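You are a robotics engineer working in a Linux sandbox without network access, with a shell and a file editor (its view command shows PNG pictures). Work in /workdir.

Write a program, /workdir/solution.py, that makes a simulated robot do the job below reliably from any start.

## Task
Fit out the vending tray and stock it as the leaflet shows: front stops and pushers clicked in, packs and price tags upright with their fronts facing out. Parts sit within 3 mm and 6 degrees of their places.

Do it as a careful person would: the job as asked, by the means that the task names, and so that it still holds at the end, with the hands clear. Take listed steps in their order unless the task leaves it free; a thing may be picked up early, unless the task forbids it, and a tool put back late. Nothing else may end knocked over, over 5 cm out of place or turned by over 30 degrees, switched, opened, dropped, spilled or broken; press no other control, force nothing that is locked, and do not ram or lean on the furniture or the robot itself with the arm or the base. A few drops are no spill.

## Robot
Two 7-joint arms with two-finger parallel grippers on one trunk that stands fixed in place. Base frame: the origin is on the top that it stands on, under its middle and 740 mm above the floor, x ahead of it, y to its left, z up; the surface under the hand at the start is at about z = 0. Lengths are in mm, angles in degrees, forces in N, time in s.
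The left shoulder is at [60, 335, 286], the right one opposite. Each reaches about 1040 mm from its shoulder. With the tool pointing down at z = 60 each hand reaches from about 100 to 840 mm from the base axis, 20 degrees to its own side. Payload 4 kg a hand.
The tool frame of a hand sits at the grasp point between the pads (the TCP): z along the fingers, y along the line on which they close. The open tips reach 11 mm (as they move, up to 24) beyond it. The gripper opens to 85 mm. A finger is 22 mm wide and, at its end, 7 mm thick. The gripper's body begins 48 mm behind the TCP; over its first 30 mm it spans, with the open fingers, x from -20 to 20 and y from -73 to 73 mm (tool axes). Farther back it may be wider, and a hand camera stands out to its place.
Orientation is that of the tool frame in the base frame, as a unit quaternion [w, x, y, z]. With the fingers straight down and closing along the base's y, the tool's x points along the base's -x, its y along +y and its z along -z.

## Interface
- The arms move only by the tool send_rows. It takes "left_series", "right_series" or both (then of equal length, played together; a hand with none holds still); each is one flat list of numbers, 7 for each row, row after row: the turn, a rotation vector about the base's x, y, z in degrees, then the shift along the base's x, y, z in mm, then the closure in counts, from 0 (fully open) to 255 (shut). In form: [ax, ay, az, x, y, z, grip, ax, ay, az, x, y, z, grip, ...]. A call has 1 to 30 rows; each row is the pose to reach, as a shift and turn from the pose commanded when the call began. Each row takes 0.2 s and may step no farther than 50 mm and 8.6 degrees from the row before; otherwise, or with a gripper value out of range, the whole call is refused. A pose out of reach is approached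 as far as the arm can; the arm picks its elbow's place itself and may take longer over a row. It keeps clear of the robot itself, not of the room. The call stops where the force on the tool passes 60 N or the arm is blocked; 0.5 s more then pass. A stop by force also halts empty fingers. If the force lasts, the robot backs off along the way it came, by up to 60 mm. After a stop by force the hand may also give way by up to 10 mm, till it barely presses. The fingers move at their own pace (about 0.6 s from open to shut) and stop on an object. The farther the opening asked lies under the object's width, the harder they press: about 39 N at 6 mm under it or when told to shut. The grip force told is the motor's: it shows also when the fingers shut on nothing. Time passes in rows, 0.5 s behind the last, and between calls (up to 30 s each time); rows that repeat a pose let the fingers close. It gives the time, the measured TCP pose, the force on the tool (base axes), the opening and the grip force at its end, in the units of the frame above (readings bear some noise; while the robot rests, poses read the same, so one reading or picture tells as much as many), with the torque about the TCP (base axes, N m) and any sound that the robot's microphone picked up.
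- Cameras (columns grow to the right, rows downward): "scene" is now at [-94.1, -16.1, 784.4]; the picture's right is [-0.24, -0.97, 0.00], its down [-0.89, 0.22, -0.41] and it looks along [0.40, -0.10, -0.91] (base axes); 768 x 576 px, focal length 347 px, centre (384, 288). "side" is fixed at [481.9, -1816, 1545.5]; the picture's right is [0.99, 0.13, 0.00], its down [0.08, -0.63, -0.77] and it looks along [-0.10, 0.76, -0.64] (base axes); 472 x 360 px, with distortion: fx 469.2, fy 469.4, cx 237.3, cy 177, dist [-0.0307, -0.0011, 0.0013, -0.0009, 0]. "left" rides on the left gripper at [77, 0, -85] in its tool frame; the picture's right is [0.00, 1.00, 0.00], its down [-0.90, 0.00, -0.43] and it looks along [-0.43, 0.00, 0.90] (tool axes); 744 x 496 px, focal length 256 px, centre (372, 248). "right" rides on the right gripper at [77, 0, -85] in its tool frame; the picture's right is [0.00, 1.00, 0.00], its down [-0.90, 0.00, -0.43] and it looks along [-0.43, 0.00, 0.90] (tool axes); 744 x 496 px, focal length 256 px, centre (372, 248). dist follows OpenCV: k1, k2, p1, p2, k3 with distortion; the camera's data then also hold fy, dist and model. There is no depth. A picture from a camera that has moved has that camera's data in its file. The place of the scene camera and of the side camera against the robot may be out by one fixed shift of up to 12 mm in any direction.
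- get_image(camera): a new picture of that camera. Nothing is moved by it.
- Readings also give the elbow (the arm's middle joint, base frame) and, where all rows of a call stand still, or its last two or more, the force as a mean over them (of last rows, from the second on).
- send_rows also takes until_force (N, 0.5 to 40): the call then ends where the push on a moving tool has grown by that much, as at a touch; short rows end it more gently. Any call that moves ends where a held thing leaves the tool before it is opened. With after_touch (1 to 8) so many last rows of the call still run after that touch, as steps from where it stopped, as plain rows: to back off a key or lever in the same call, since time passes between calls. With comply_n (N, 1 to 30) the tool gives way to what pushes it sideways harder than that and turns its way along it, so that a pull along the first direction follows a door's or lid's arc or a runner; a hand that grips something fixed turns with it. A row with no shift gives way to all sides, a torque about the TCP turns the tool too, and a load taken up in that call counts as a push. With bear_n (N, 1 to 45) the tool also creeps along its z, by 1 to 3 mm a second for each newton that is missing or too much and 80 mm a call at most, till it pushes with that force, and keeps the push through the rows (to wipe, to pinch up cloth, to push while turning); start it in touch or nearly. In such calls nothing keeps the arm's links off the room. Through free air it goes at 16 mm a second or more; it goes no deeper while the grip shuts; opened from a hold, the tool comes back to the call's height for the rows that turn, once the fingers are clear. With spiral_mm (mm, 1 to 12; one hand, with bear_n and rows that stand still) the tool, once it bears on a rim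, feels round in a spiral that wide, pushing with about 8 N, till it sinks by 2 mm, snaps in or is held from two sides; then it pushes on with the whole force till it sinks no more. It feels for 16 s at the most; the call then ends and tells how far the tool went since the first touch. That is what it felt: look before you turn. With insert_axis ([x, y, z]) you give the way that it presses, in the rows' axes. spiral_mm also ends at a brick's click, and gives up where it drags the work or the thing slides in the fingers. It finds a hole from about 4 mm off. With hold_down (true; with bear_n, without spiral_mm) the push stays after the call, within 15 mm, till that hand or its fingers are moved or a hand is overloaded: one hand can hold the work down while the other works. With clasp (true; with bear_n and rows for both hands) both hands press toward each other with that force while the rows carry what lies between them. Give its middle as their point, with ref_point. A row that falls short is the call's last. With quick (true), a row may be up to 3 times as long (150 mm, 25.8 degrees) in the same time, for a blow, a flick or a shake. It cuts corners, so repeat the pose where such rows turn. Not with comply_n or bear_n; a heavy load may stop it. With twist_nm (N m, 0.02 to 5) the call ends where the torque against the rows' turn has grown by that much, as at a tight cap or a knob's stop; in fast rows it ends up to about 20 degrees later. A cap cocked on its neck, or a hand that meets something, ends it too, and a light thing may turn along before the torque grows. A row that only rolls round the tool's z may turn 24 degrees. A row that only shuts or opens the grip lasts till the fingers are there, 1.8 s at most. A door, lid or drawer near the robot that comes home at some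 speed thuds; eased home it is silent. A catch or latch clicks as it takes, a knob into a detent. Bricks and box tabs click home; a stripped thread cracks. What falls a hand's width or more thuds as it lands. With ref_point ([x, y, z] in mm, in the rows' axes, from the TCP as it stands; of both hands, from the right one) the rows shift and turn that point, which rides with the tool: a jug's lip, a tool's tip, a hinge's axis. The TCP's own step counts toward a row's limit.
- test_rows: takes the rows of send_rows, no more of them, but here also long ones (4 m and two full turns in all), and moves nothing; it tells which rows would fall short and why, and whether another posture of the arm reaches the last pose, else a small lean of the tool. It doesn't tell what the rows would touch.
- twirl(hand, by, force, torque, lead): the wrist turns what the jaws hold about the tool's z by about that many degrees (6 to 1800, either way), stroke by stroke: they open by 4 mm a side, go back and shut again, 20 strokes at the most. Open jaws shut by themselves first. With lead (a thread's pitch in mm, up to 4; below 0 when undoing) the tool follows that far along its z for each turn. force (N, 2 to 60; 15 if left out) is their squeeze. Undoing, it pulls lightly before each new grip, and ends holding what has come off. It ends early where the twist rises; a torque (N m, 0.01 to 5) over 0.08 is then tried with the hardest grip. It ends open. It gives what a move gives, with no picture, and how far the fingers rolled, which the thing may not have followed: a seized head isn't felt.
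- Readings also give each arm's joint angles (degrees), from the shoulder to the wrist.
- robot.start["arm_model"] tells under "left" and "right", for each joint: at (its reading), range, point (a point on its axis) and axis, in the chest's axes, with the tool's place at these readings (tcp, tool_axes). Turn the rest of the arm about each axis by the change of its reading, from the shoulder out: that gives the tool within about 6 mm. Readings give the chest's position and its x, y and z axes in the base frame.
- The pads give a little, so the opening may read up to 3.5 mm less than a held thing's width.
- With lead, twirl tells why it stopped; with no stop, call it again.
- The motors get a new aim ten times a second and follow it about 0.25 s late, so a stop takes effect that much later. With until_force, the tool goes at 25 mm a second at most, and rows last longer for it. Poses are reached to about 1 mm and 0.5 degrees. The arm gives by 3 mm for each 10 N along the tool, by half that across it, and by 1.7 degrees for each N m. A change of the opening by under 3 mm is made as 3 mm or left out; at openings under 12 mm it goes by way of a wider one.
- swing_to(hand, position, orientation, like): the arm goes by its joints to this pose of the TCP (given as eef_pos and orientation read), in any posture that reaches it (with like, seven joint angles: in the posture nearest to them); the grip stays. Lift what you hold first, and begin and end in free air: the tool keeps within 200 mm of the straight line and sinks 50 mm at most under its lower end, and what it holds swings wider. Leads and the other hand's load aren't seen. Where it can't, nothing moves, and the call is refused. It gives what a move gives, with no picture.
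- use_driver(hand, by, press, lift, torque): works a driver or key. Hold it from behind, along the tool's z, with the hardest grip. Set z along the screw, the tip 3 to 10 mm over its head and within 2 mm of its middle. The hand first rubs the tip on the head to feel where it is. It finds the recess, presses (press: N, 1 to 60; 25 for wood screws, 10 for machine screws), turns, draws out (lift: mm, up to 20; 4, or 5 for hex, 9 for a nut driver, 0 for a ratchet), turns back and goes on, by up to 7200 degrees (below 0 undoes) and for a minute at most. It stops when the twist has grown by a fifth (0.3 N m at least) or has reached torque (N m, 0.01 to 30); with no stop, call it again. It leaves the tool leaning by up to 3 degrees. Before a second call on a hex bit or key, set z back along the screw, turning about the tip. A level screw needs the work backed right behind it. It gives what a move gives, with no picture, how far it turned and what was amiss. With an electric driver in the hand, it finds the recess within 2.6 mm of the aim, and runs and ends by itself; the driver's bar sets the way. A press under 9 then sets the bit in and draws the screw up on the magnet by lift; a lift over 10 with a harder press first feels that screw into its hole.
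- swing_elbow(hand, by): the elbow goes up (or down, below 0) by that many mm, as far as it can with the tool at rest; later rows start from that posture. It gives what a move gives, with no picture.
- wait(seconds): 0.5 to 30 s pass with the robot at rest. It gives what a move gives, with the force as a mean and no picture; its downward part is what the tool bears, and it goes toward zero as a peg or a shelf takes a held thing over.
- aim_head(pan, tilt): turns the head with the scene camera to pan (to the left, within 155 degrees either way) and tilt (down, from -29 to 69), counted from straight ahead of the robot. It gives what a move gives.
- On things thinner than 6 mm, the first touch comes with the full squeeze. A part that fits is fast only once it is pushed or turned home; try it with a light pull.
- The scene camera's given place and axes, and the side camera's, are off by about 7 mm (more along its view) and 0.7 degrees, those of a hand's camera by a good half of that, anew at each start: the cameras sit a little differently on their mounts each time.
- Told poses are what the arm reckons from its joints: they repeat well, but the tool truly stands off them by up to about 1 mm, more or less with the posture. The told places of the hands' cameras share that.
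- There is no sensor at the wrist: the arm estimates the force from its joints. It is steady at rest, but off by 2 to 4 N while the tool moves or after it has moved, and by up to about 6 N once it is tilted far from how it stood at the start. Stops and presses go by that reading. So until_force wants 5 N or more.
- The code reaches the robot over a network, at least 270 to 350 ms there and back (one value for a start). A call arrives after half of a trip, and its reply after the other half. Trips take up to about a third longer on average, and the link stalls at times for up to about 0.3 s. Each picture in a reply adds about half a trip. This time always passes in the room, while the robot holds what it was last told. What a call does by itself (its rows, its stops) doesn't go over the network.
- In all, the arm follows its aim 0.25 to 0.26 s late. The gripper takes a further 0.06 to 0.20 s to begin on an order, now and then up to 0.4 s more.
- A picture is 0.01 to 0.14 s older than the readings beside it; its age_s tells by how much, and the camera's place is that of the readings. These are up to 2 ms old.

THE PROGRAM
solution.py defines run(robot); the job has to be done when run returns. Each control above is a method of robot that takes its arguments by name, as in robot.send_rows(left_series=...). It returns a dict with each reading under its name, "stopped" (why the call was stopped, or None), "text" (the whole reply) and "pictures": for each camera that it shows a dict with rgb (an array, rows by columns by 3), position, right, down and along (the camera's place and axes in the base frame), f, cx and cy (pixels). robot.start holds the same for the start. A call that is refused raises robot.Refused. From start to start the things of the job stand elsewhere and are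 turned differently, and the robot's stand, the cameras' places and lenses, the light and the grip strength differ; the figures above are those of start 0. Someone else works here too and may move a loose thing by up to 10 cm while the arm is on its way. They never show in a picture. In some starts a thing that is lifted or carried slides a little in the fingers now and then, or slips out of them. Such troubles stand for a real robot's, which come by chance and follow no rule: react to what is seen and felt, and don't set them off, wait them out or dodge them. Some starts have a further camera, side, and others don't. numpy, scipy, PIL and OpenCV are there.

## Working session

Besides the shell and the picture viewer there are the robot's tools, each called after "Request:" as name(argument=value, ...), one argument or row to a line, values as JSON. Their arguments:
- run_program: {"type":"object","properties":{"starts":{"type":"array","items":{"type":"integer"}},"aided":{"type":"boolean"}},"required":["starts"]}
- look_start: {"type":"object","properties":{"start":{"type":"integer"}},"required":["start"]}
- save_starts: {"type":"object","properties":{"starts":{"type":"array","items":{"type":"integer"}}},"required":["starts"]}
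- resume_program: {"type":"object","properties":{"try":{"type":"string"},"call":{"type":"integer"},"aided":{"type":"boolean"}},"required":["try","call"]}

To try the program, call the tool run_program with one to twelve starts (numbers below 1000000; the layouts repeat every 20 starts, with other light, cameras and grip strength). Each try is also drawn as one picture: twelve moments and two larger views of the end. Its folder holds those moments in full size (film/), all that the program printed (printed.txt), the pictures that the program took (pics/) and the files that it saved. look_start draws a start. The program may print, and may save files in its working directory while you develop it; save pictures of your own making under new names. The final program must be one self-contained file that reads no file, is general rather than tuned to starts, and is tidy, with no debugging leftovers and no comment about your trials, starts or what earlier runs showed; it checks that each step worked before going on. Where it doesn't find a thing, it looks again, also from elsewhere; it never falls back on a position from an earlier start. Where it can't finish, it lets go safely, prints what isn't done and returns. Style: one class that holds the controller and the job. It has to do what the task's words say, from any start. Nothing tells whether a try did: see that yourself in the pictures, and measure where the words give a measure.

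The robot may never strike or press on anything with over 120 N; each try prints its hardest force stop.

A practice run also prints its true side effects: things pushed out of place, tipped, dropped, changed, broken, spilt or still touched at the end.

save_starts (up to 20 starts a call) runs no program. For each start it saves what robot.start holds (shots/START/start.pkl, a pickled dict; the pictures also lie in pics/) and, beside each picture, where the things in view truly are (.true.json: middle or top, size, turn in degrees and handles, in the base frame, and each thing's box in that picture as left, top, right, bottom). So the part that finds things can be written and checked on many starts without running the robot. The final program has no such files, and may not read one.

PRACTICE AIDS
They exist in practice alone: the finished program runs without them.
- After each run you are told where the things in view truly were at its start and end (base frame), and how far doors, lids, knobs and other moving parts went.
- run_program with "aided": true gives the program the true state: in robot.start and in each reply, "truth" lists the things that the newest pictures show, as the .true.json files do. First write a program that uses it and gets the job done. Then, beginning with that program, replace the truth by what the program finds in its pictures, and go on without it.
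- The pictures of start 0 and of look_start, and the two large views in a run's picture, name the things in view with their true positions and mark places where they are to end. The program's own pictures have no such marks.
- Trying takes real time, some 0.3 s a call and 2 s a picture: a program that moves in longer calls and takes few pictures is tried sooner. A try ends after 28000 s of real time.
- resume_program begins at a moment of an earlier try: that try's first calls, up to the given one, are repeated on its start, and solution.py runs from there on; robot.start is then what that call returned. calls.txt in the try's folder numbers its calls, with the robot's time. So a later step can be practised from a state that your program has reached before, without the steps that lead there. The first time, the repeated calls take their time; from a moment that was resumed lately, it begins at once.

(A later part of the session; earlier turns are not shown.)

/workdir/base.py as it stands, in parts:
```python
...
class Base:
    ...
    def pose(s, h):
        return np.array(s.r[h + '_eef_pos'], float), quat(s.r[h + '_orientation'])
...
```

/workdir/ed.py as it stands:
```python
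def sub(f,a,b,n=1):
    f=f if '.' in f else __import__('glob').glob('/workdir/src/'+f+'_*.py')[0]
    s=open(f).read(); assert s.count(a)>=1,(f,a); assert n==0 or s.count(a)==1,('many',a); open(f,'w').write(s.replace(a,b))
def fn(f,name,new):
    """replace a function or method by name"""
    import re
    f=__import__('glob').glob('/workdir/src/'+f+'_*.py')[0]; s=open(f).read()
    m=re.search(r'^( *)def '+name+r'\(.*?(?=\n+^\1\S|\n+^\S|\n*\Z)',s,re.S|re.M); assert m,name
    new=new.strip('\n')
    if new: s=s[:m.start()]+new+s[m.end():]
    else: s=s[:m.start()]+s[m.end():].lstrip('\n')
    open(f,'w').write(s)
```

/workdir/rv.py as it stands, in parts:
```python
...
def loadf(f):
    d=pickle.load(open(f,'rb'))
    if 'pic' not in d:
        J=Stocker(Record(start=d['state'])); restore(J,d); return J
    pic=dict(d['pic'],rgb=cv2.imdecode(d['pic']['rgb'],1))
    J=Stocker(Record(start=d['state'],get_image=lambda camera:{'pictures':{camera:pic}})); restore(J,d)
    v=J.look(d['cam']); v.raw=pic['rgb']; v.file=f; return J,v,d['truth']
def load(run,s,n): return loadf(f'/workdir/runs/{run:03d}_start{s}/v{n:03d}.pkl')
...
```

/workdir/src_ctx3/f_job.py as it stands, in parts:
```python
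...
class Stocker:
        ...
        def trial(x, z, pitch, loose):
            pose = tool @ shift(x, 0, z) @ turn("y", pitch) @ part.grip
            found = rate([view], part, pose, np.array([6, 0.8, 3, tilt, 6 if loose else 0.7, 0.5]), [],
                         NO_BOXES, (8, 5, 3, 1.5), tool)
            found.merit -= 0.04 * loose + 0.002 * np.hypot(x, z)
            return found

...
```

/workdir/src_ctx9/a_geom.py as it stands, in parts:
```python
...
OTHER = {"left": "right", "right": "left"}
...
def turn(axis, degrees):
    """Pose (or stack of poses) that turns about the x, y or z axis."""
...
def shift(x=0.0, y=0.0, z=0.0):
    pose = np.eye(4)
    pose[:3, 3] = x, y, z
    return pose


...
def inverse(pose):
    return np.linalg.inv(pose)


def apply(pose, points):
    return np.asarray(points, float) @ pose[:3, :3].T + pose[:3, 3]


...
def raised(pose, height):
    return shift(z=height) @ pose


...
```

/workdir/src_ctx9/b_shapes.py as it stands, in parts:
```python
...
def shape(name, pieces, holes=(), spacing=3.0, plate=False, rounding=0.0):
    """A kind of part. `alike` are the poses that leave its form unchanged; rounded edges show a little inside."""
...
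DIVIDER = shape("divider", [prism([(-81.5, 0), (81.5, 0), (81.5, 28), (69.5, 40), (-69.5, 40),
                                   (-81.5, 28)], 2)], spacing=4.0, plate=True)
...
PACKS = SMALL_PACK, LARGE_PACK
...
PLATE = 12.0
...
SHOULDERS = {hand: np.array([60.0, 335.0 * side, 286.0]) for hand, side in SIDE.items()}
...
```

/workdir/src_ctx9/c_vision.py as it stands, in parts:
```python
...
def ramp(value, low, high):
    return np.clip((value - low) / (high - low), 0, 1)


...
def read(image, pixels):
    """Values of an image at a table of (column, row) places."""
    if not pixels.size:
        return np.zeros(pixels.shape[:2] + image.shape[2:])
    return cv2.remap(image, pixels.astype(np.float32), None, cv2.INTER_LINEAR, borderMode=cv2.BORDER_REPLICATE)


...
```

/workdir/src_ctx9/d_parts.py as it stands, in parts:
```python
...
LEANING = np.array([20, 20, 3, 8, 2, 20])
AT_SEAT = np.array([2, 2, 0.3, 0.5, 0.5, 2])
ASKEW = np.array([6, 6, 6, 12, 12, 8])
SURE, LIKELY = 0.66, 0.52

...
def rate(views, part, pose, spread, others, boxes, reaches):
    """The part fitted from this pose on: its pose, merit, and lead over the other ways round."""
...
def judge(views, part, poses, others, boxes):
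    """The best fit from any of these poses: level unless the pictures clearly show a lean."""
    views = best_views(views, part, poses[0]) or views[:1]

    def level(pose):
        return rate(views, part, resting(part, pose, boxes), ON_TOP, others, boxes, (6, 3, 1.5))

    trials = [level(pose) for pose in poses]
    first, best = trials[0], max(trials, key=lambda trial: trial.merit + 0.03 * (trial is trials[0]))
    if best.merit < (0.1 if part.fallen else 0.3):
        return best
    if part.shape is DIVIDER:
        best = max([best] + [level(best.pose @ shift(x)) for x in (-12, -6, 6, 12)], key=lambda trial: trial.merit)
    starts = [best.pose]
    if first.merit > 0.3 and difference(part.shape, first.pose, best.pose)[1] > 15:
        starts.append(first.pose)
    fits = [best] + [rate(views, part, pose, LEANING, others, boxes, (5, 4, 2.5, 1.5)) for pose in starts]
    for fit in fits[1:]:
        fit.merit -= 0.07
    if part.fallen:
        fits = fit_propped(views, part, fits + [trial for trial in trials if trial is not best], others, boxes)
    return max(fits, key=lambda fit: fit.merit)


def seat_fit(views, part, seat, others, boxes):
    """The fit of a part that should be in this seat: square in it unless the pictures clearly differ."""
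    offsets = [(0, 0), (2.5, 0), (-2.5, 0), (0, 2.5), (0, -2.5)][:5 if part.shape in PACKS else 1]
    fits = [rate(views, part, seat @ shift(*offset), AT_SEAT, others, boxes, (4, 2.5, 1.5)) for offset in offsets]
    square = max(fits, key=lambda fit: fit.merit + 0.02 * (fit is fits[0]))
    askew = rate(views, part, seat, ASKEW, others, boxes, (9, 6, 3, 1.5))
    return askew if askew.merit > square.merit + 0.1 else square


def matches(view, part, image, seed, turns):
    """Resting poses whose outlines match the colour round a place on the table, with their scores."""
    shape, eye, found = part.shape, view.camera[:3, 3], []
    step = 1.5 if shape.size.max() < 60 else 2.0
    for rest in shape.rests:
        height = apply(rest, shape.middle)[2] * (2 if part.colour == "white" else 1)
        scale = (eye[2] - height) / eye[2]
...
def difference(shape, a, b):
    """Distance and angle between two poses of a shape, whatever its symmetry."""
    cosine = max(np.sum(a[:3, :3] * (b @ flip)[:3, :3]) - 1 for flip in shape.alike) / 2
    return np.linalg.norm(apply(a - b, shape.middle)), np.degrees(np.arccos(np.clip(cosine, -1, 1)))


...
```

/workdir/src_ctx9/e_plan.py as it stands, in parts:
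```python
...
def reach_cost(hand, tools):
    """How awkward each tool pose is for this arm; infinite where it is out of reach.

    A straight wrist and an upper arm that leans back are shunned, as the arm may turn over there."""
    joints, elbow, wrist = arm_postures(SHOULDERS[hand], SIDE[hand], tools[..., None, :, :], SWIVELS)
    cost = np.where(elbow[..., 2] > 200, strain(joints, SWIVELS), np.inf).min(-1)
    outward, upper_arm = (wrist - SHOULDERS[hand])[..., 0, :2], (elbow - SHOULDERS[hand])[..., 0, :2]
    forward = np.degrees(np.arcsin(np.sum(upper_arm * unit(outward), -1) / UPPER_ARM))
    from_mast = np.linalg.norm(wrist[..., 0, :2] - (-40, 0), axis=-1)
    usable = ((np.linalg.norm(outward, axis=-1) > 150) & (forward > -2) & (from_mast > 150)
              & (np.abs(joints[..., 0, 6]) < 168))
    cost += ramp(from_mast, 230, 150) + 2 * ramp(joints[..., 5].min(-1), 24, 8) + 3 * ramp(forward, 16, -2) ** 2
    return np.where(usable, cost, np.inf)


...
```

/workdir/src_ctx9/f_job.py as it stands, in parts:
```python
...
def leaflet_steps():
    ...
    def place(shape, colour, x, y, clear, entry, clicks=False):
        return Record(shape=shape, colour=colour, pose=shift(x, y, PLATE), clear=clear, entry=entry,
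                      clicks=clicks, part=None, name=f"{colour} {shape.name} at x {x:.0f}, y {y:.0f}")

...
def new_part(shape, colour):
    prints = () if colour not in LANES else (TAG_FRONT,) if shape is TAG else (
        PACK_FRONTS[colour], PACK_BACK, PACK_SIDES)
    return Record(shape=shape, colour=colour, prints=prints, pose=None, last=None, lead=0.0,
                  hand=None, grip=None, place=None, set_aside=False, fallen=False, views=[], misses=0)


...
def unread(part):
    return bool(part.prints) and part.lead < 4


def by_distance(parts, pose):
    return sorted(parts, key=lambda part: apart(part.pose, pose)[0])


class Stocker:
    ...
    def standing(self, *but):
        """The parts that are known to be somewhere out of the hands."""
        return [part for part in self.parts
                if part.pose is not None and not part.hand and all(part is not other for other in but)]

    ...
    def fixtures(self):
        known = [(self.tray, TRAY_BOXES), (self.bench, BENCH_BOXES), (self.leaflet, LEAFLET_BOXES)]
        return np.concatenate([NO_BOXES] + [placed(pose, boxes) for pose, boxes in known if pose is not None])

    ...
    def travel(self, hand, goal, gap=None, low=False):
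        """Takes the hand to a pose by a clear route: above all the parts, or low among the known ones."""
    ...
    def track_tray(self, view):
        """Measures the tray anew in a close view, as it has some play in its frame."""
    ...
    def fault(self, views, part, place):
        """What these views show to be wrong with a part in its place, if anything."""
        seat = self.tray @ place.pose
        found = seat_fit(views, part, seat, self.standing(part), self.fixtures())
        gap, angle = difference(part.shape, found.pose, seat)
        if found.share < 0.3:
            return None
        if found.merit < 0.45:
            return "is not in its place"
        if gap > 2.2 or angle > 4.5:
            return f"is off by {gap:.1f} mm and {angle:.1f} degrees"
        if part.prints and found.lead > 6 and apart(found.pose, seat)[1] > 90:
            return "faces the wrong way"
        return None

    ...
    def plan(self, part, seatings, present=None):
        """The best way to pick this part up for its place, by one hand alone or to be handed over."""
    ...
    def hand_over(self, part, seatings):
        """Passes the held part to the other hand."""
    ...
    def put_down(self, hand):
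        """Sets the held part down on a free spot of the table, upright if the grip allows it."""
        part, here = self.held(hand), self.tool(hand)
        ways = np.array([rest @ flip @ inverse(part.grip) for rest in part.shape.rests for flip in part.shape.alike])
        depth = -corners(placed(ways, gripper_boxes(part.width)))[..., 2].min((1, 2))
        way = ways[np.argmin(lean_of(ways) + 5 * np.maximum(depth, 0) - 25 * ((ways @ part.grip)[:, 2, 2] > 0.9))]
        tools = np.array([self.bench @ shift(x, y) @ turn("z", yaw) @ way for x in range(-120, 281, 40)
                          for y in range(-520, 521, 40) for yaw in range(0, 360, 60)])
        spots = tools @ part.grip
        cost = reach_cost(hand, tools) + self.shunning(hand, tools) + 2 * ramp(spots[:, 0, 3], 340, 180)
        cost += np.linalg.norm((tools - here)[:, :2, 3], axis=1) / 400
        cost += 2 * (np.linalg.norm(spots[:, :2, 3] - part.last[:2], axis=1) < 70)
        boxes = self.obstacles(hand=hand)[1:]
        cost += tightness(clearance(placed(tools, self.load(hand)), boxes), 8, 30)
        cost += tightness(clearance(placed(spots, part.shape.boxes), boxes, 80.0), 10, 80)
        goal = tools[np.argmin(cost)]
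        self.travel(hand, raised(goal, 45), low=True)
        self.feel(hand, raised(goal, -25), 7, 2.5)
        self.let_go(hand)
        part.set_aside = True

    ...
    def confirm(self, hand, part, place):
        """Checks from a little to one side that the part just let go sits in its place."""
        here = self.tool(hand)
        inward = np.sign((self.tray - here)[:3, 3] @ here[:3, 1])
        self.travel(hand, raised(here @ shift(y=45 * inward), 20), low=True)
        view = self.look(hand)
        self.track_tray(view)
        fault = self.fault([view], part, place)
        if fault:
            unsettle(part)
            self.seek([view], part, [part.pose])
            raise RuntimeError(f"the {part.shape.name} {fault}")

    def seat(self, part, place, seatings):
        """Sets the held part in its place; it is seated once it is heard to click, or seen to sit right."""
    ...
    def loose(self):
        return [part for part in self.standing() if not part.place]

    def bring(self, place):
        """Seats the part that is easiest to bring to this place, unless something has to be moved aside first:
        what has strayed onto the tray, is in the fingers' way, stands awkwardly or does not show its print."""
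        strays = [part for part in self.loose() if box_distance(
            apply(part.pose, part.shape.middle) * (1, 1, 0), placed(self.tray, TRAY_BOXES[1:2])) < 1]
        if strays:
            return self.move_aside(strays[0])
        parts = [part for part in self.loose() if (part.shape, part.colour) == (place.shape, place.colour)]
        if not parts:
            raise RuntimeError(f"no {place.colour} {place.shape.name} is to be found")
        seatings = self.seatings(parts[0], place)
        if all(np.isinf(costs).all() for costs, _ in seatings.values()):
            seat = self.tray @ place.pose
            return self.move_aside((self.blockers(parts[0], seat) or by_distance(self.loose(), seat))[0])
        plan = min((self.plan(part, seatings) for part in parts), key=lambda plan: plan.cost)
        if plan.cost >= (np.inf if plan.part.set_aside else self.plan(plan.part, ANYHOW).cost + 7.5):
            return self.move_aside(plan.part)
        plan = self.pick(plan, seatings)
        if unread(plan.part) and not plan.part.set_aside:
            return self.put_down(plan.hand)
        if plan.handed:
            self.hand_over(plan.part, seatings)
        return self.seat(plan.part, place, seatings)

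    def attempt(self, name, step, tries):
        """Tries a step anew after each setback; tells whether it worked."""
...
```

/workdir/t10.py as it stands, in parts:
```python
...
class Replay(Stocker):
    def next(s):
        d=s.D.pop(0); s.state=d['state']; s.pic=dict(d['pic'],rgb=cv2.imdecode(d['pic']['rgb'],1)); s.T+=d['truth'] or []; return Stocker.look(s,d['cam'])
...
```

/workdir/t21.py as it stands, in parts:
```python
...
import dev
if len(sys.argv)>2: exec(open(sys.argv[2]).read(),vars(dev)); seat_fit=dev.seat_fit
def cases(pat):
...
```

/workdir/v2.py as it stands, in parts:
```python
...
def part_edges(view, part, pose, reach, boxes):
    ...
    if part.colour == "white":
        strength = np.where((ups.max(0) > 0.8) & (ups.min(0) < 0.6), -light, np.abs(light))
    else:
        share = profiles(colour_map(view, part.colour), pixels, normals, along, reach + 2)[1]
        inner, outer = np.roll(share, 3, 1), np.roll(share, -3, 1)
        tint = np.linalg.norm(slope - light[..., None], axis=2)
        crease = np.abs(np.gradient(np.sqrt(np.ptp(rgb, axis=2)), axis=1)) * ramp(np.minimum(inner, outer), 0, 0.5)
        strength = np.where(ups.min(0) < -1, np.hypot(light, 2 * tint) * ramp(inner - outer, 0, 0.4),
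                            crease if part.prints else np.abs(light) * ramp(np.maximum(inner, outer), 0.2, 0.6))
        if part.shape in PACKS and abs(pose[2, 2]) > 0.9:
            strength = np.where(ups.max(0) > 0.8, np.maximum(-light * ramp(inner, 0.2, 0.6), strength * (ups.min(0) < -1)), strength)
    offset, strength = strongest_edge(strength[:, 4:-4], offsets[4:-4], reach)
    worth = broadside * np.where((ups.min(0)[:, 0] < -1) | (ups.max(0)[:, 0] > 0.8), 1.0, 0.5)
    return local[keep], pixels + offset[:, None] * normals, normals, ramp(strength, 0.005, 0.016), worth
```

View /workdir/pics/a.png

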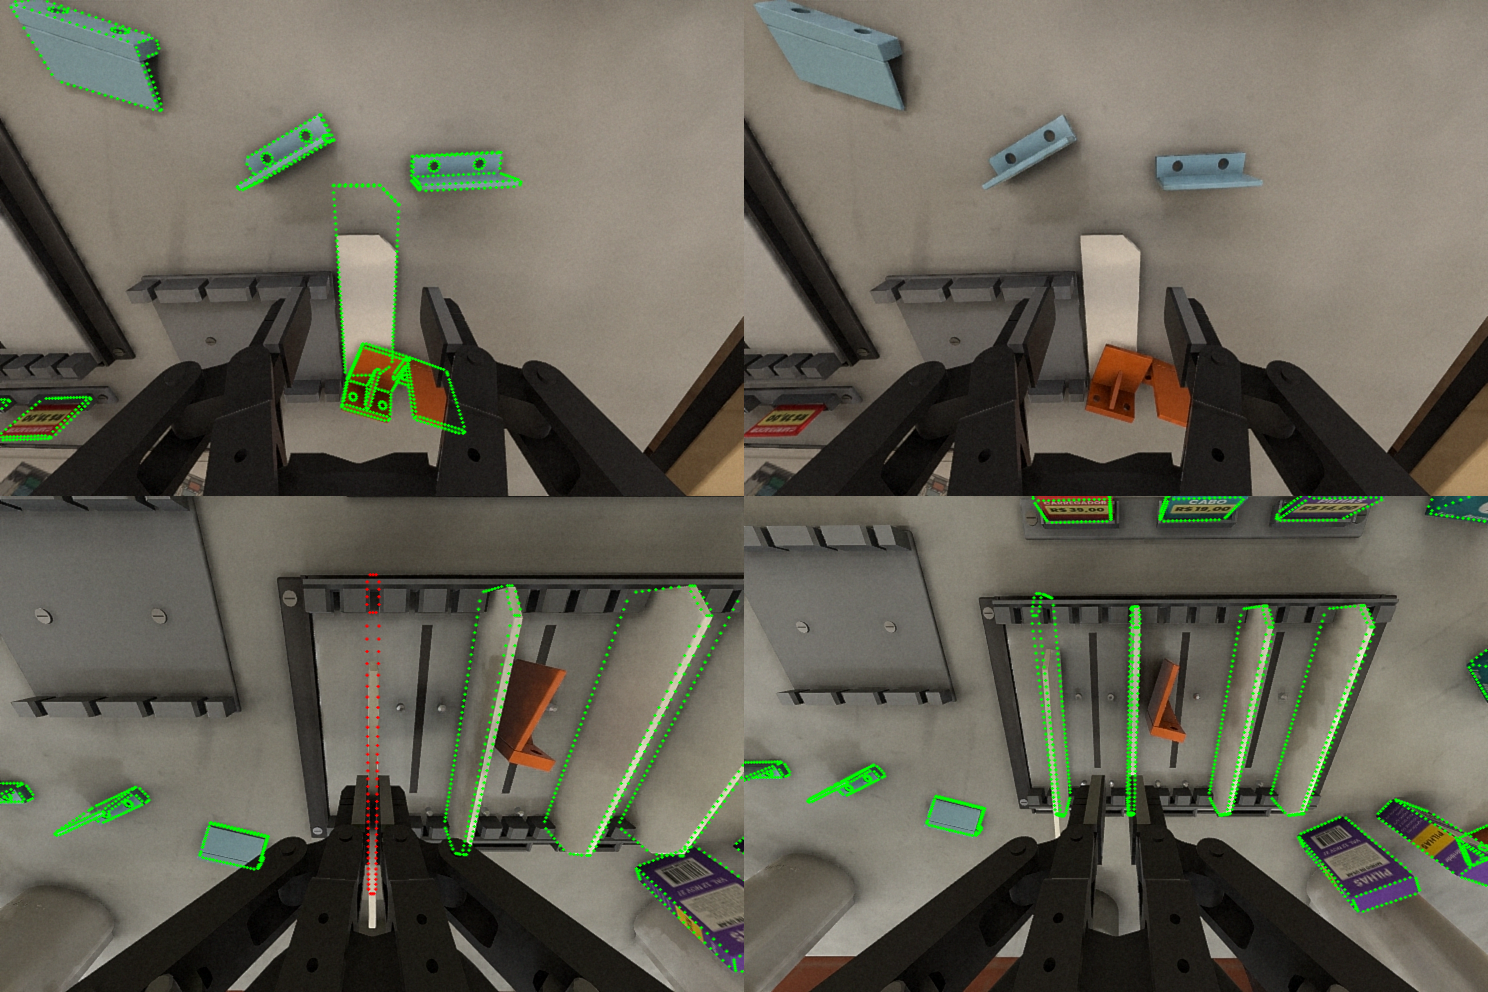

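```bash
cd /workdir; export OMP_NUM_THREADS=1; python3 - <<'E'
from ed import *
sub('d',"""                            crease if part.prints else np.abs(light) * ramp(np.maximum(inner, outer), 0.2, 0.6))
""","""                            crease if part.prints else np.abs(light) * ramp(np.maximum(inner, outer), 0.2, 0.6))
        if part.shape in PACKS and abs(pose[2, 2]) > 0.9:  # the plain top is brighter than the sides and the seams
            top = np.maximum(-light * ramp(inner, 0.2, 0.6), strength * (ups.min(0) < -1))
            strength = np.where(ups.max(0) > 0.8, top, strength)
""")
sub('d',"AT_SEAT = np.array([2, 2, 0.3, 0.5, 0.5, 2])\n","IN_SLOT = np.array([2, 2, 0.3, 0.5, 0.5, 2])\nIN_LANE = np.array([6, 6, 0.3, 0.5, 0.5, 3])\n")
sub('d',"""        best = max([best] + [level(best.pose @ shift(x)) for x in (-12, -6, 6, 12)], key=lambda trial: trial.merit)
""","""        slides = np.outer(np.arange(6, 13 if best.merit > 0.75 else 55, 6), (-1, 1)).ravel()
        best = max([best] + [level(best.pose @ shift(x)) for x in slides], key=lambda trial: trial.merit)
""")
fn('d','seat_fit','''
def seat_fit(views, part, seat, others, boxes):
    """The fit of a part that should be in this seat: square in it unless the pictures clearly differ."""
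    def best(offsets, spread, reaches):
        fits = [rate(views, part, seat @ shift(*offset), spread, others, boxes, reaches) for offset in offsets]
        return max(fits, key=lambda fit: fit.merit + 0.02 * (fit is fits[0]))

    if part.shape in PACKS:
        square = best([(0, 0), (2.5, 0), (-2.5, 0), (0, 2.5), (0, -2.5)], IN_LANE, (4, 2.5, 1.5))
    else:
        square = best([(0, 0)], IN_SLOT, (4, 2.5, 1.5))
    riding = [(x, 0, 7) for x in (-30, -18, -7, 7, 18, 30) if part.shape is DIVIDER]
    askew = best([(0, 0)] + riding, ASKEW, (9, 6, 3, 1.5))
    return askew if askew.merit > square.merit + 0.1 else square
''')
sub('f',"""        if gap > 2.2 or angle > 4.5:
""","""        if gap > place.leeway or angle > (1.3 if part.shape.plate else 4.5):
            place.leeway = min(place.leeway + 0.15, 2.7)
""")
sub('f',"""        return Record(shape=shape, colour=colour, pose=shift(x, y, PLATE), clear=clear, entry=entry,
                      clicks=clicks, part=None,""","""        return Record(shape=shape, colour=colour, pose=shift(x, y, PLATE), clear=clear, entry=entry, clicks=clicks,
                      leeway=2.4 if shape.plate else 1.9, part=None,""")
sub('e',"""    usable = ((np.linalg.norm(outward, axis=-1) > 150) & (forward > -2) & (from_mast > 150)
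              & (np.abs(joints[..., 0, 6]) < 168))
""","""    from_other = np.linalg.norm((tools[..., :3, 3] - 100 * tools[..., :3, 2] - SHOULDERS[OTHER[hand]])[..., :2], axis=-1)
    usable = ((np.linalg.norm(outward, axis=-1) > 150) & (forward > -2) & (from_mast > 150) & (from_other > 125)
              & (np.abs(joints[..., 0, 6]) < 168))
    cost += 3 * ramp(from_other, 200, 125)
""")
sub('f',"""        if unread(plan.part) and not plan.part.set_aside:
            return self.put_down(plan.hand)
        if plan.handed:
            self.hand_over(plan.part, seatings)
""","""        if plan.handed:
            self.hand_over(plan.part, seatings)
        if unread(plan.part) and plan.part.set_aside < 4:
            return self.put_down(plan.part.hand)
""")
sub('f',"part.set_aside = True","part.set_aside += 1")
sub('f',"set_aside=False","set_aside=0")
E
cat > t23.py <<'E'
# would the check see a divider riding on a rail? the seat is assumed displaced the other way
from rv import *
def cases(pat):
  for f in sorted(sum((glob.glob(f'runs/{a}/log.txt') for a in pat.split(',')),[])):
    d=f[:-7]; L=open(f).read().split('\n'); looks=[]
    for l in L:
        if ' look ' in l: looks.append(int(l.split()[2]))
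        if 'OK' in l and 'divider' in l: yield d,looks[-1:],l.split('OK ')[1].strip()
    for k in range(4): yield d,looks[-2:],k
D=[0,3,-3,6,-6,12,-12,25,-25]; S={1:[],2:[]}
for d,ns,name in cases(sys.argv[1]):
    JV=[loadf(f'{d}v{n:03d}.pkl') for n in ns]; J=JV[-1][0]; V=[x[1] for x in JV]
    for v in V: J.track_tray(v)
    pl=J.places[name] if isinstance(name,int) else next(q for q in J.places if q.name==name); seat=J.tray@pl.pose; p0=pl.pose
    p=pl.part if isinstance(name,int) else by_distance([q for q in J.loose() if q.shape is DIVIDER],seat)[0]; r=[]
    for dx in D:
        m=np.eye(4) if not dx else shift(dx,0,7)@turn('y',-5*np.sign(dx))
        pl.pose=p0@inverse(m); pl.leeway=2.4; r.append(J.fault(V,p,pl))
    S[len(V)].append([x is not None for x in r])
    if r[0] or not all(r[1:]): print(d[5:-1],ns,pl.name[-6:],r[0],'missed',[dx for dx,x in zip(D[1:],r[1:]) if not x],flush=True)
for k in S: print(k,len(S[k]),np.sum(S[k],0))
E
python3 - <<'E'
from rv import *
import time
J,v,T=load(18,80,38); p=[q for q in J.loose() if q.shape is DIVIDER][0]; t=time.time()
f=judge([v],p,[p.pose],J.standing(p),J.fixtures()); print(f.merit,apply(f.pose,p.shape.middle),time.time()-t)
for ns in ([40],[99,100],[118,119]):
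    JV=[load(18,80,n) for n in ns]; J=JV[-1][0]; V=[x[1] for x in JV]; pl=J.places[3]; seat=J.tray@pl.pose; p=pl.part or by_distance(J.loose(),seat)[0]
    f=seat_fit(V,p,seat,J.standing(p),J.fixtures()); print(ns,f.merit,apply(f.pose-seat,p.shape.middle),difference(p.shape,f.pose,seat),J.fault(V,p,pl))
E
python3 t23.py '018_start8[2-7]' > o1.txt & python3 t23.py '018_start9*' > o2.txt; wait; tail -22 o1.txt; tail -22 o2.txt
```

```text
0.8987763139596376 [341.88 251.48   2.02] 0.21648406982421875
[40] 0.8884929547006285 [-25.19  -0.9    6.03] (np.float64(25.919648134128487), np.float64(3.883674399526909)) is off by 25.9 mm and 3.9 degrees
[99, 100] 0.7851713630837687 [-23.34  -1.38   7.95] (np.float64(24.690132635782025), np.float64(5.534912789372278)) is off by 24.7 mm and 5.5 degrees
[118, 119] 0.7334294575003788 [-24.71  -1.58   8.81] (np.float64(26.282383988141166), np.float64(5.352901407585837)) is off by 26.3 mm and 5.4 degrees
018_start83 [40] , y 40 None missed [-3, 12]
018_start83 [44]  y 100 None missed [3]
018_start83 [101] , y 40 None missed [-3]
018_start83 [149, 150]  y -40 None missed [3, -3, 6, -6, -12]
018_start83 [149, 150] , y 40 None missed [3, -3, 6, -6, 12, -12, 25]
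018_start84 [21]  y -40 None missed [-3, -6, -12, -25]
018_start84 [25] , y 40 None missed [3, -3, 6, -6, 12, -12, -25]
018_start84 [122, 123]  y -40 None missed [3, -3, 6, -6, 12, -12]
018_start84 [122, 123] , y 40 None missed [3, -3, 6, -6, 12, -12]
018_start86 [25] , y 40 None missed [3, 6]
018_start86 [49]  y -40 None missed [3, 6, 12]
018_start86 [53] , y 40 None missed [-12, -25]
018_start86 [114, 115]  y -40 None missed [3, -3, 6, -6, -12]
018_start86 [114, 115] , y 40 None missed [3, -3, 6, -6, 12, -12]
018_start87 [17] y -100 None missed [3, 12, -25]
018_start87 [21]  y -40 None missed [3, 6, 12]
018_start87 [25] , y 40 None missed [-3, -6, -12, -25]
018_start87 [29]  y 100 None missed [-3, -6, -12, -25]
018_start87 [86, 87]  y -40 None missed [3, -3, 6, -6, 12, -12]
018_start87 [86, 87] , y 40 None missed [3, -3, 6, -6, -12]
1 23 [ 0 17 17 19 19 18 18 23 17]
2 20 [ 0 10 10 10 10 13 10 18 20]
018_start90 [29]  y 100 None missed [-3, -6, -12]
018_start90 [104, 105]  y -40 None missed [3, -3, 6, -6, -12]
018_start90 [104, 105] , y 40 None missed [3, -3, 6, -6, -12]
018_start92 [56]  y 100 None missed [-3, -6, -12]
018_start92 [136, 137]  y -40 None missed [3, -3, 6, -6, -12]
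018_start92 [136, 137] , y 40 None missed [3, -3, 6, -6, -12]
018_start95 [25] , y 40 None missed [-3, -6, -12, -25]
018_start95 [34]  y 100 None missed [-3, -6, -12, -25]
018_start95 [100, 101]  y -40 None missed [3, -3, 6, -6, -12]
018_start95 [100, 101] , y 40 None missed [3, -3, 6, -6, 12, -12]
018_start97 [17] y -100 None missed [25]
018_start97 [21]  y -40 None missed [-12, -25]
018_start97 [29]  y 100 None missed [3, -3, 6, -6, -12, -25]
018_start97 [83, 84]  y -40 None missed [3, -3, 6, -6]
018_start97 [83, 84] , y 40 None missed [3, -3, 6, -6, 12, -12]
018_start99 [17] y -100 None missed [3, 6, 12]
018_start99 [21]  y -40 None missed [3, 6, 12]
018_start99 [29]  y 100 None missed [-3, -12, -25]
018_start99 [79, 80]  y -40 None missed [3, -3, 6, -6, 12, -12]
018_start99 [79, 80] , y 40 None missed [3, -3, 6, -6, 12, -12]
1 20 [ 0 17 13 17 14 18 12 19 14]
2 20 [ 0 10 10 10 10 16 11 20 20]
```

```bash
cd /workdir; export OMP_NUM_THREADS=1; python3 - <<'E'
from ed import *
fn('d','seat_fit','''
def seat_fit(views, part, seat, others, boxes):
    """The fit of a part that should be in this seat: square in it unless the pictures clearly differ."""
    def best(offsets, spread, reaches):
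        fits = [rate(views, part, seat @ offset, spread, others, boxes, reaches) for offset in [np.eye(4), *offsets]]
        return max(fits, key=lambda fit: fit.merit + 0.02 * (fit is fits[0]))

    square = best(NUDGED, IN_LANE, (4, 2.5, 1.5)) if part.shape in PACKS else best([], IN_SLOT, (4, 2.5, 1.5))
    askew = best(ON_A_RAIL if part.shape is DIVIDER else [], ASKEW, (9, 6, 3, 1.5))
    return askew if askew.merit > square.merit + 0.1 else square
''')
sub('d',"SURE, LIKELY =","""NUDGED = [shift(x, y) for x, y in ((2.5, 0), (-2.5, 0), (0, 2.5), (0, -2.5))]
ON_A_RAIL = [shift(x, 0, 7) @ turn("y", -5 * np.sign(x)) for x in (-30, -18, -7, 7, 18, 30)]
SURE, LIKELY =""")
sub('t23.py',"D=[0,3","import dev; dev.ON_A_RAIL=[inverse(m) for m in ON_A_RAIL]\nD=[0,3")
sub('t23.py',"r.append(J.fault(V,p,pl))","r.append(J.fault(V,p,pl))")
E
python3 t23.py '018_start8[2-7]' > o1.txt & python3 t23.py '018_start9*' > o2.txt; wait; tail -22 o1.txt; tail -22 o2.txt
```

```text
018_start83 [40] , y 40 None missed [-3, 12]
018_start83 [44]  y 100 None missed [3]
018_start83 [101] , y 40 None missed [-3]
018_start83 [149, 150]  y -40 None missed [3, -3, 6, -6, 12, -12]
018_start83 [149, 150] , y 40 None missed [3, -3, 6, -6, 12, -12]
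018_start84 [21]  y -40 None missed [-3, -6, -12, -25]
018_start84 [25] , y 40 None missed [3, -3, 6, -6, -12, -25]
018_start84 [122, 123]  y -40 None missed [3, -3, 6, -6, 12, -12, 25]
018_start84 [122, 123] , y 40 None missed [3, -3, 6, -6, 12, -12]
018_start86 [25] , y 40 None missed [3, 6]
018_start86 [49]  y -40 None missed [3, 6, 12]
018_start86 [53] , y 40 None missed [-12, -25]
018_start86 [114, 115]  y -40 None missed [3, -3, 6, -6, 12, -12, 25]
018_start86 [114, 115] , y 40 None missed [3, -3, 6, -6, 12, -12]
018_start87 [17] y -100 None missed [3, 12, -25]
018_start87 [21]  y -40 None missed [3, 6, 12]
018_start87 [25] , y 40 None missed [-3, -6, -12, -25]
018_start87 [29]  y 100 None missed [-3, -6, -12, -25]
018_start87 [86, 87]  y -40 None missed [3, -3, 6, -6, 12, -12]
018_start87 [86, 87] , y 40 None missed [3, -3, 6, -6, 12, -12]
1 23 [ 0 17 17 19 19 19 18 23 17]
2 20 [ 0 10 10 10 10 10 10 17 20]
018_start90 [29]  y 100 None missed [-3, -6, -12]
018_start90 [104, 105]  y -40 None missed [3, -3, 6, -6, 12, -12]
018_start90 [104, 105] , y 40 None missed [3, -3, 6, -6, 12, -12]
018_start92 [56]  y 100 None missed [-3, -6, -12]
018_start92 [136, 137]  y -40 None missed [3, -3, 6, -6, 12, -12]
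018_start92 [136, 137] , y 40 None missed [3, -3, 6, -6, -12]
018_start95 [25] , y 40 None missed [-3, -6, -12, -25]
018_start95 [34]  y 100 None missed [-3, -6, -12, -25]
018_start95 [100, 101]  y -40 None missed [3, -3, 6, -6, 12, -12]
018_start95 [100, 101] , y 40 None missed [3, -3, 6, -6, 12, -12]
018_start97 [17] y -100 None missed [25]
018_start97 [21]  y -40 None missed [-12, -25]
018_start97 [29]  y 100 None missed [3, -3, 6, -6, -12, -25]
018_start97 [83, 84]  y -40 None missed [3, -3, 6, -6, 12, -12]
018_start97 [83, 84] , y 40 None missed [3, -3, 6, -6, 12, -12]
018_start99 [17] y -100 None missed [3, 6]
018_start99 [21]  y -40 None missed [3, 6, 12]
018_start99 [29]  y 100 None missed [-3, -12, -25]
018_start99 [79, 80]  y -40 None missed [3, -3, 6, -6, -12]
018_start99 [79, 80] , y 40 None missed [3, -3, 6, -6, 12, -12]
1 20 [ 0 17 13 17 14 19 12 19 14]
2 20 [ 0 10 10 10 10 12 10 20 20]
```

```bash
cd /workdir; export OMP_NUM_THREADS=1; cat > t24.py <<'E'
from rv import *
def cases(pat):
  for f in sorted(sum((glob.glob(f'runs/{a}/log.txt') for a in pat.split(',')),[])):
    d=f[:-7]; L=open(f).read().split('\n'); looks=[]
    for l in L:
        if ' look ' in l: looks.append(int(l.split()[2]))
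        if 'OK' in l and 'divider' in l: yield d,looks[-1:],l.split('OK ')[1].strip()
for d,ns,name in cases(sys.argv[1]):
    JV=[loadf(f'{d}v{n:03d}.pkl') for n in ns]; J=JV[-1][0]; V=[x[1] for x in JV]
    for v in V: J.track_tray(v)
    pl=next(q for q in J.places if q.name==name); seat=J.tray@pl.pose
    p=by_distance([q for q in J.loose() if q.shape is DIVIDER],seat)[0]; O=J.standing(p),J.fixtures(); out=''
    sq=rate(V,p,seat,IN_SLOT,*O,(4,2.5,1.5)); ask=[rate(V,p,seat@m,ASKEW,*O,(9,6,3,1.5)) for m in [np.eye(4)]+ON_A_RAIL]
    far=[f.merit-sq.merit for f in ask if max(np.divide(difference(p.shape,f.pose,seat),(2.4,1.3)))>1]
    out+=f'{sq.merit:.2f} false {max(far,default=-9):.2f} free {apply(ask[0].pose-seat,p.shape.middle).round(1)} {difference(p.shape,ask[0].pose,seat)[1]:.1f} |'
    for dx in (3,-3,6,-6,12,-12,25,-25):
        s2=seat@inverse(shift(dx,0,7)@turn('y',-5*np.sign(dx)))
        q=rate(V,p,s2,IN_SLOT,*O,(4,2.5,1.5)); a=max((rate(V,p,s2@m,ASKEW,*O,(9,6,3,1.5)) for m in [np.eye(4)]+ON_A_RAIL),key=lambda f:f.merit)
        out+=f' {a.merit-q.merit:.2f}'
    print(d[9:-1],ns,apply(inverse(seat),V[0].camera[:3,3]).round(),out,flush=True)
E
python3 t24.py '018_start8[4-7]' > o1.txt & python3 t24.py '018_start9[0579]' > o2.txt; wait; cat o1.txt o2.txt
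```

```text
start84 [17] [-77.  49. 198.] 0.88 false 0.01 free [-0.3 -0.2 -0.4] 1.5 | 0.02 0.03 0.03 0.05 0.08 0.06 0.19 0.08
start84 [21] [-84.  50. 199.] 0.89 false -0.02 free [-0.7  0.1 -0. ] 0.7 | 0.01 0.02 0.03 0.04 0.07 0.05 0.17 0.06
start84 [25] [-83. -41. 199.] 0.92 false 0.01 free [-0.4 -0.3 -0.5] 1.6 | 0.01 0.03 0.05 0.03 0.07 0.06 0.18 0.07
start84 [29] [ 83. -49. 199.] 0.80 false 0.01 free [ 0.4 -0.1 -0.2] 2.0 | 0.06 -0.00 0.06 0.04 0.10 0.03 0.16 0.15
start86 [17] [-73.  48. 195.] 0.87 false -0.04 free [-0.1  0.3 -0.8] 1.0 | 0.01 0.01 0.04 0.04 0.08 0.06 0.20 0.08
start86 [21] [-74.  48. 195.] 0.85 false 0.01 free [ 0.2 -0.  -0.5] 1.5 | -0.00 0.02 0.03 0.04 0.05 0.06 0.18 0.05
start86 [25] [-75. -42. 195.] 0.91 false 0.01 free [-0.2  0.1 -0. ] 2.1 | 0.01 0.03 0.06 0.05 0.09 0.04 0.21 0.07
start86 [29] [-79. -47. 200.] 0.92 false 0.01 free [-0.8 -0.1 -0.1] 1.7 | 0.00 0.02 0.04 0.06 0.10 0.07 0.22 0.09
start86 [49] [-80.  43. 199.] 0.86 false -0.02 free [-0.8  0.   0.2] 0.7 | 0.01 0.03 0.04 0.04 0.09 0.06 0.16 0.07
start86 [53] [-80. -47. 205.] 0.93 false -0.02 free [-0.9 -0.5  0.9] 1.0 | 0.00 0.03 0.04 0.05 0.08 0.06 0.19 0.08
start87 [17] [-76.  43. 197.] 0.86 false -0.01 free [-0.6  0.2  0.7] 0.6 | 0.01 0.04 0.03 0.05 0.10 0.06 0.20 0.10
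start87 [21] [-76.  43. 197.] 0.86 false -0.01 free [-0.8 -0.1  0.7] 0.8 | -0.00 0.04 0.03 0.06 0.08 0.05 0.17 0.08
start87 [25] [-76. -48. 196.] 0.89 false -0.02 free [-0.2 -0.2  0.5] 0.8 | 0.01 0.03 0.04 0.05 0.07 0.06 0.20 0.07
start87 [29] [-76. -46. 195.] 0.89 false 0.01 free [-0.2 -0.2 -0.5] 1.5 | 0.00 0.02 0.04 0.03 0.09 0.04 0.19 0.07
start90 [17] [-77.  47. 199.] 0.87 false 0.02 free [-0.5 -0.  -0.1] 2.5 | -0.00 0.03 0.04 0.04 0.10 0.06 0.20 0.08
start90 [21] [-76.  46. 200.] 0.89 false 0.01 free [-0.6  0.   0.2] 1.5 | 0.01 0.02 0.04 0.06 0.07 0.06 0.17 0.10
start90 [25] [-76. -44. 199.] 0.92 false 0.00 free [-0.3 -0.4  0.6] 1.5 | 0.00 0.03 0.04 0.05 0.09 0.06 0.21 0.06
start90 [29] [ 83. -45. 199.] 0.82 false 0.01 free [ 0.9 -0.1  0.4] 1.7 | 0.06 0.01 0.08 0.05 0.09 0.06 0.16 0.14
start95 [17] [-72.  49. 192.] 0.86 false 0.01 free [ 0.   0.2 -0.1] 2.0 | 0.00 0.03 0.04 0.05 0.10 0.09 0.20 0.10
start95 [21] [-72.  49. 192.] 0.88 false -0.01 free [-0.1  0.4 -0.5] 1.1 | 0.01 0.02 0.03 0.04 0.08 0.07 0.20 0.06
start95 [25] [-73. -43. 191.] 0.90 false 0.01 free [-0.1 -0.3  0.3] 2.3 | 0.00 0.04 0.04 0.06 0.05 0.05 0.19 0.06
start95 [34] [-72. -41. 192.] 0.89 false -0.02 free [0.2 0.2 0.3] 1.0 | 0.01 0.03 0.03 0.05 0.09 0.07 0.20 0.09
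start97 [17] [ 77.  43. 196.] 0.85 false 0.02 free [ 1.2 -0.  -0.1] 2.0 | 0.01 0.00 0.04 0.04 0.04 0.09 0.08 0.18
start97 [21] [-78.  46. 197.] 0.89 false 0.00 free [-0.9  0.1  0.5] 1.4 | 0.01 0.02 0.03 0.06 0.09 0.04 0.14 0.10
start97 [25] [ 93. -45. 178.] 0.82 false -0.01 free [ 0.3 -0.5  0.2] 0.7 | 0.02 0.03 0.03 0.07 0.04 0.08 0.05 0.19
start97 [29] [-72. -39. 201.] 0.92 false 0.00 free [-0.5  0.2  0.5] 1.4 | 0.04 0.03 0.06 0.06 0.13 0.07 0.21 0.07
start99 [17] [-81.  45. 202.] 0.88 false 0.02 free [ 0.   0.1 -0.3] 2.1 | -0.00 0.01 0.05 0.03 0.08 0.05 0.20 0.06
start99 [21] [-81.  44. 196.] 0.90 false 0.02 free [ 0.2 -0.  -0.5] 2.4 | -0.00 0.02 0.05 0.01 0.07 0.04 0.18 0.06
start99 [25] [ 79. -44. 194.] 0.91 false 0.02 free [ 0.7 -0.5 -0.6] 1.7 | 0.01 0.00 0.05 0.04 0.04 0.07 0.05 0.21
start99 [29] [-78. -45. 192.] 0.93 false -0.03 free [-0.6 -0.1 -0.1] 0.9 | -0.00 0.02 0.02 0.04 0.10 0.05 0.21 0.07
```

```bash
cd /workdir; export OMP_NUM_THREADS=1; python3 - <<'E'
from ed import *
sub('d',"""    return askew if askew.merit > square.merit + 0.1 else square
""","""    riding = part.shape is DIVIDER and difference(DIVIDER, askew.pose, seat)[0] > 4.5
    return askew if askew.merit > square.merit + (0.0 if riding else 0.1) else square
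""")
sub('t23.py',"import dev; dev.ON_A_RAIL=[inverse(m) for m in ON_A_RAIL]\n","import dev; R0=list(ON_A_RAIL); R1=[inverse(m) for m in R0]\n")
sub('t23.py',"pl.pose=p0@inverse(m);","dev.ON_A_RAIL=R0; pl.pose=p0@inverse(m);")
E
grep -n "ON_A_RAIL" t23.py | cut -c1-120
python3 t23.py '018_start8[2-7]' > o1.txt & python3 t23.py '018_start9*' > o2.txt; wait; grep -v "\] *,* *y -*40 None.*missed \[3, -3, 6" o1.txt | tail -14; grep -v "\] *,* *y -*40 None.*missed \[3, -3, 6" o2.txt | tail -14
```

```text
10:import dev; R0=list(ON_A_RAIL); R1=[inverse(m) for m in R0]
19:        dev.ON_A_RAIL=R0; pl.pose=p0@inverse(m); pl.leeway=2.4; r.append(J.fault(V,p,pl))
018_start84 [122, 123]  y -40 None missed [-3, -6]
018_start84 [122, 123] , y 40 None missed [-3, -6]
018_start86 [25] , y 40 None missed [3, 6]
018_start86 [49]  y -40 None missed [3, 6]
018_start86 [114, 115]  y -40 None missed [-3]
018_start86 [114, 115] , y 40 None missed [-6]
018_start87 [17] y -100 None missed [3]
018_start87 [21]  y -40 None missed [3, 6]
018_start87 [25] , y 40 None missed [-3]
018_start87 [29]  y 100 None missed [-3]
018_start87 [86, 87]  y -40 None missed [-3, -6]
018_start87 [86, 87] , y 40 None missed [-3, -6]
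1 23 [ 0 17 17 19 23 23 22 23 22]
2 20 [ 0 18 11 20 13 20 19 20 20]
018_start95 [25] , y 40 None missed [-3]
018_start95 [34]  y 100 None missed [-3]
018_start95 [100, 101]  y -40 None missed [-3, -6]
018_start95 [100, 101] , y 40 None missed [-3, -6]
018_start97 [29]  y 100 None missed [3, -3, 6, -6]
018_start97 [83, 84]  y -40 None missed [-3, -6]
018_start97 [83, 84] , y 40 None missed [-3]
018_start99 [17] y -100 None missed [3, 6]
018_start99 [21]  y -40 None missed [3, 6]
018_start99 [29]  y 100 None missed [-3]
018_start99 [79, 80]  y -40 None missed [-3, -6]
018_start99 [79, 80] , y 40 None missed [-3]
1 20 [ 0 17 13 17 17 20 20 20 20]
2 20 [ 0 20 10 20 12 20 20 20 20]
```

```bash
cd /workdir; export OMP_NUM_THREADS=1; python3 - <<'E'
from ed import *
sub('f',"""        self.travel(hand, raised(here @ shift(y=45 * inward), 20), low=True)
""","""        self.travel(hand, raised(here @ shift(y=inward * (90 if part.shape is DIVIDER else 45)), 20), low=True)
""")
E
cat build.sh; grep -n "== fill\|!!\|^ *[0-9.]* - " runs/018_start84/log.txt | sed -n 14,60p | cut -c1-100; ls runs/018_start84/c*.pkl | tr '\n' ' '
```

```text
#!/bin/bash
# build.sh            -> final file ; build.sh dev [ONLY-expr] [resume.pkl]
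cd /workdir; cat src/[a-f]_*.py > solution.py
if [ "$1" = dev ]; then cat foot.py >> solution.py; echo "ONLY = ${2:-None}" >> solution.py
  if [ -n "$3" ]; then python3 -c "print('RESUME =',open('$3','rb').read())" >> solution.py; else echo "RESUME = None" >> solution.py; fi; fi
python3 -m py_compile solution.py
106: 160.8 == fill ['white divider at x -8, y -40'] call 69
143: 206.2 == fill ['white divider at x -8, y 40'] call 90
176: 247.4 == fill ['white divider at x -8, y 100'] call 111
210: 285.8 == fill ['blue front stop at x -72, y 70'] call 132
238: 332.4 - press
245: 338.8 == fill ['blue front stop at x -72, y 0'] call 156
263: 359.6 - hand_over
295: 423.5 - press
302: 429.9 == fill ['blue front stop at x -72, y -70'] call 202
322: 462.2 - hand_over
340: 510.1 - press
347: 516.6 == fill ['orange pusher at x 6, y 70'] call 240
352: 516.6 - unwind
383: 589.6 - press
392: 598.4 == fill ['orange pusher at x 6, y 0'] call 274
419: 633.5 - press
426: 639.8 == fill ['orange pusher at x 6, y -70'] call 298
429: 639.8 - move_aside
446: 669.9 - put_down
451: 686.1 == fill ['orange pusher at x 6, y -70'] call 315
477: 724.2 - press
486: 732.6 == fill ['purple price tag at x -100, y 70'] call 342
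503: 749.4 !! send the price tag left the hand
504: 749.4 == fill ['purple price tag at x -100, y 70'] call 352
505: 749.4 - free_hands
507: 752.5 - search
508: 752.5 - view_of
512: 754.6 - view_of
520: 759.4 - view_of
539: 779.7 - view_of
577: 824.3 == fill ['red price tag at x -100, y 0'] call 392
608: 859.9 == fill ['teal price tag at x -100, y -70'] call 413
623: 880.6 !! send the price tag left the hand
624: 880.6 == fill ['teal price tag at x -100, y -70'] call 425
625: 880.6 - free_hands
627: 883.6 - search
628: 883.6 - view_of
632: 885.6 - view_of
636: 890.1 - view_of
651: 905.2 - view_of
655: 910.0 - view_of
660: 917.1 - view_of
680: 947.1 - put_down
685: 963.5 == fill ['teal price tag at x -100, y -70'] call 466
698: 976.0 - view_of
704: 984.2 - view_of
712: 991.9 - view_of
runs/018_start84/c0048.pkl runs/018_start84/c0069.pkl runs/018_start84/c0090.pkl runs/018_start84/c0111.pkl runs/018_start84/c0132.pkl runs/018_start84/c0156.pkl runs/018_start84/c0202.pkl runs/018_start84/c0240.pkl runs/018_start84/c0274.pkl runs/018_start84/c0298.pkl runs/018_start84/c0315.pkl runs/018_start84/c0342.pkl runs/018_start84/c0352.pkl runs/018_start84/c0392.pkl runs/018_start84/c0413.pkl runs/018_start84/c0425.pkl runs/018_start84/c0466.pkl runs/018_start84/c0517.pkl runs/018_start84/c0538.pkl runs/018_start84/c0559.pkl runs/018_start84/c0580.pkl runs/018_start84/c0603.pkl runs/018_start84/c0612.pkl runs/018_start84/c0656.pkl runs/018_start84/c0678.pkl 
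```

```bash
cd /workdir; sed -n 464,469p runs/018_start84/calls.txt | cut -c1-120; ./build.sh dev "[12]" runs/018_start84/c0466.pkl; ls runs | tail -5; ls runs | grep -v "^0[0-9][0-9]_start[0-9]*$" | head
```

```text
464 959.9 s send_rows
465 961.3 s send_rows
466 963.5 s send_rows
467 964.6 s test_rows
468 971.6 s send_rows
469 972.6 s send_rows
018_start90
018_start92
018_start95
018_start97
018_start99
```

Request:
resume_program(
  try="018_start84",
  call=466,
)

```text
start 84: the program ran to its end; ended at 1294 s after 161 calls; force stops 0; side effects: none; picture: runs/019_start84/film.png
truly, at the start (base frame, mm): lane divider middle [357.0, 346.0, 20.0], turned -95.0 degrees; lane divider middle [342.0, 277.0, 24.0], turned -90.0 degrees; lane divider middle [348.0, 243.0, 24.0], turned -90.0 degrees; lane divider middle [348.0, 209.0, 24.0], turned -90.0 degrees; price tag middle [413.0, -75.0, 20.0], turned -90.0 degrees; small battery pack middle [162.0, -224.0, 37.0], turned -94.0 degrees; small battery pack middle [237.0, -289.0, 37.0], turned -79.0 degrees; price tag middle [413.0, 75.0, 20.0], turned -90.0 degrees; wall charger pack middle [332.0, -396.0, 53.0], turned -78.0 degrees; price tag middle [413.0, 0.0, 20.0], turned -90.0 degrees; data cable pack middle [404.0, -190.0, 37.0], turned -77.0 degrees; data cable pack middle [411.0, -273.0, 37.0], turned -125.0 degrees; front stop middle [208.0, 211.0, 3.0], turned -87.0 degrees; lane pusher middle [296.0, 432.0, 25.0], turned -103.0 degrees; front stop middle [177.0, 332.0, 3.0], turned -121.0 degrees; lane pusher middle [512.0, 299.0, 25.0], turned -105.0 degrees
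truly, at the end (base frame, mm): lane divider middle [277.0, 39.0, 32.0], turned 90.0 degrees; lane divider middle [277.0, 100.0, 32.0], turned -90.0 degrees; lane divider middle [277.0, -40.0, 32.0], turned 90.0 degrees; lane divider middle [277.0, -101.0, 32.0], turned 90.0 degrees; price tag middle [185.0, 70.0, 28.0], turned -90.0 degrees; small battery pack middle [162.0, -224.0, 37.0], turned -94.0 degrees; small battery pack middle [237.0, -289.0, 37.0], turned -79.0 degrees; price tag middle [184.0, -1.0, 28.0], turned -90.0 degrees; wall charger pack middle [332.0, -396.0, 53.0], turned -78.0 degrees; price tag middle [185.0, -70.0, 28.0], turned -90.0 degrees; data cable pack middle [404.0, -190.0, 37.0], turned -77.0 degrees; data cable pack middle [411.0, -273.0, 37.0], turned -125.0 degrees; front stop middle [213.0, 0.0, 27.0], turned -90.0 degrees; lane pusher middle [291.0, 0.0, 37.0], turned -90.0 degrees; front stop middle [213.0, -70.0, 27.0], turned -90.0 degrees; lane pusher middle [291.0, 70.0, 37.0], turned -90.0 degrees
The tray is fitted out and stocked.
cpu 27 clock 1294.2
```

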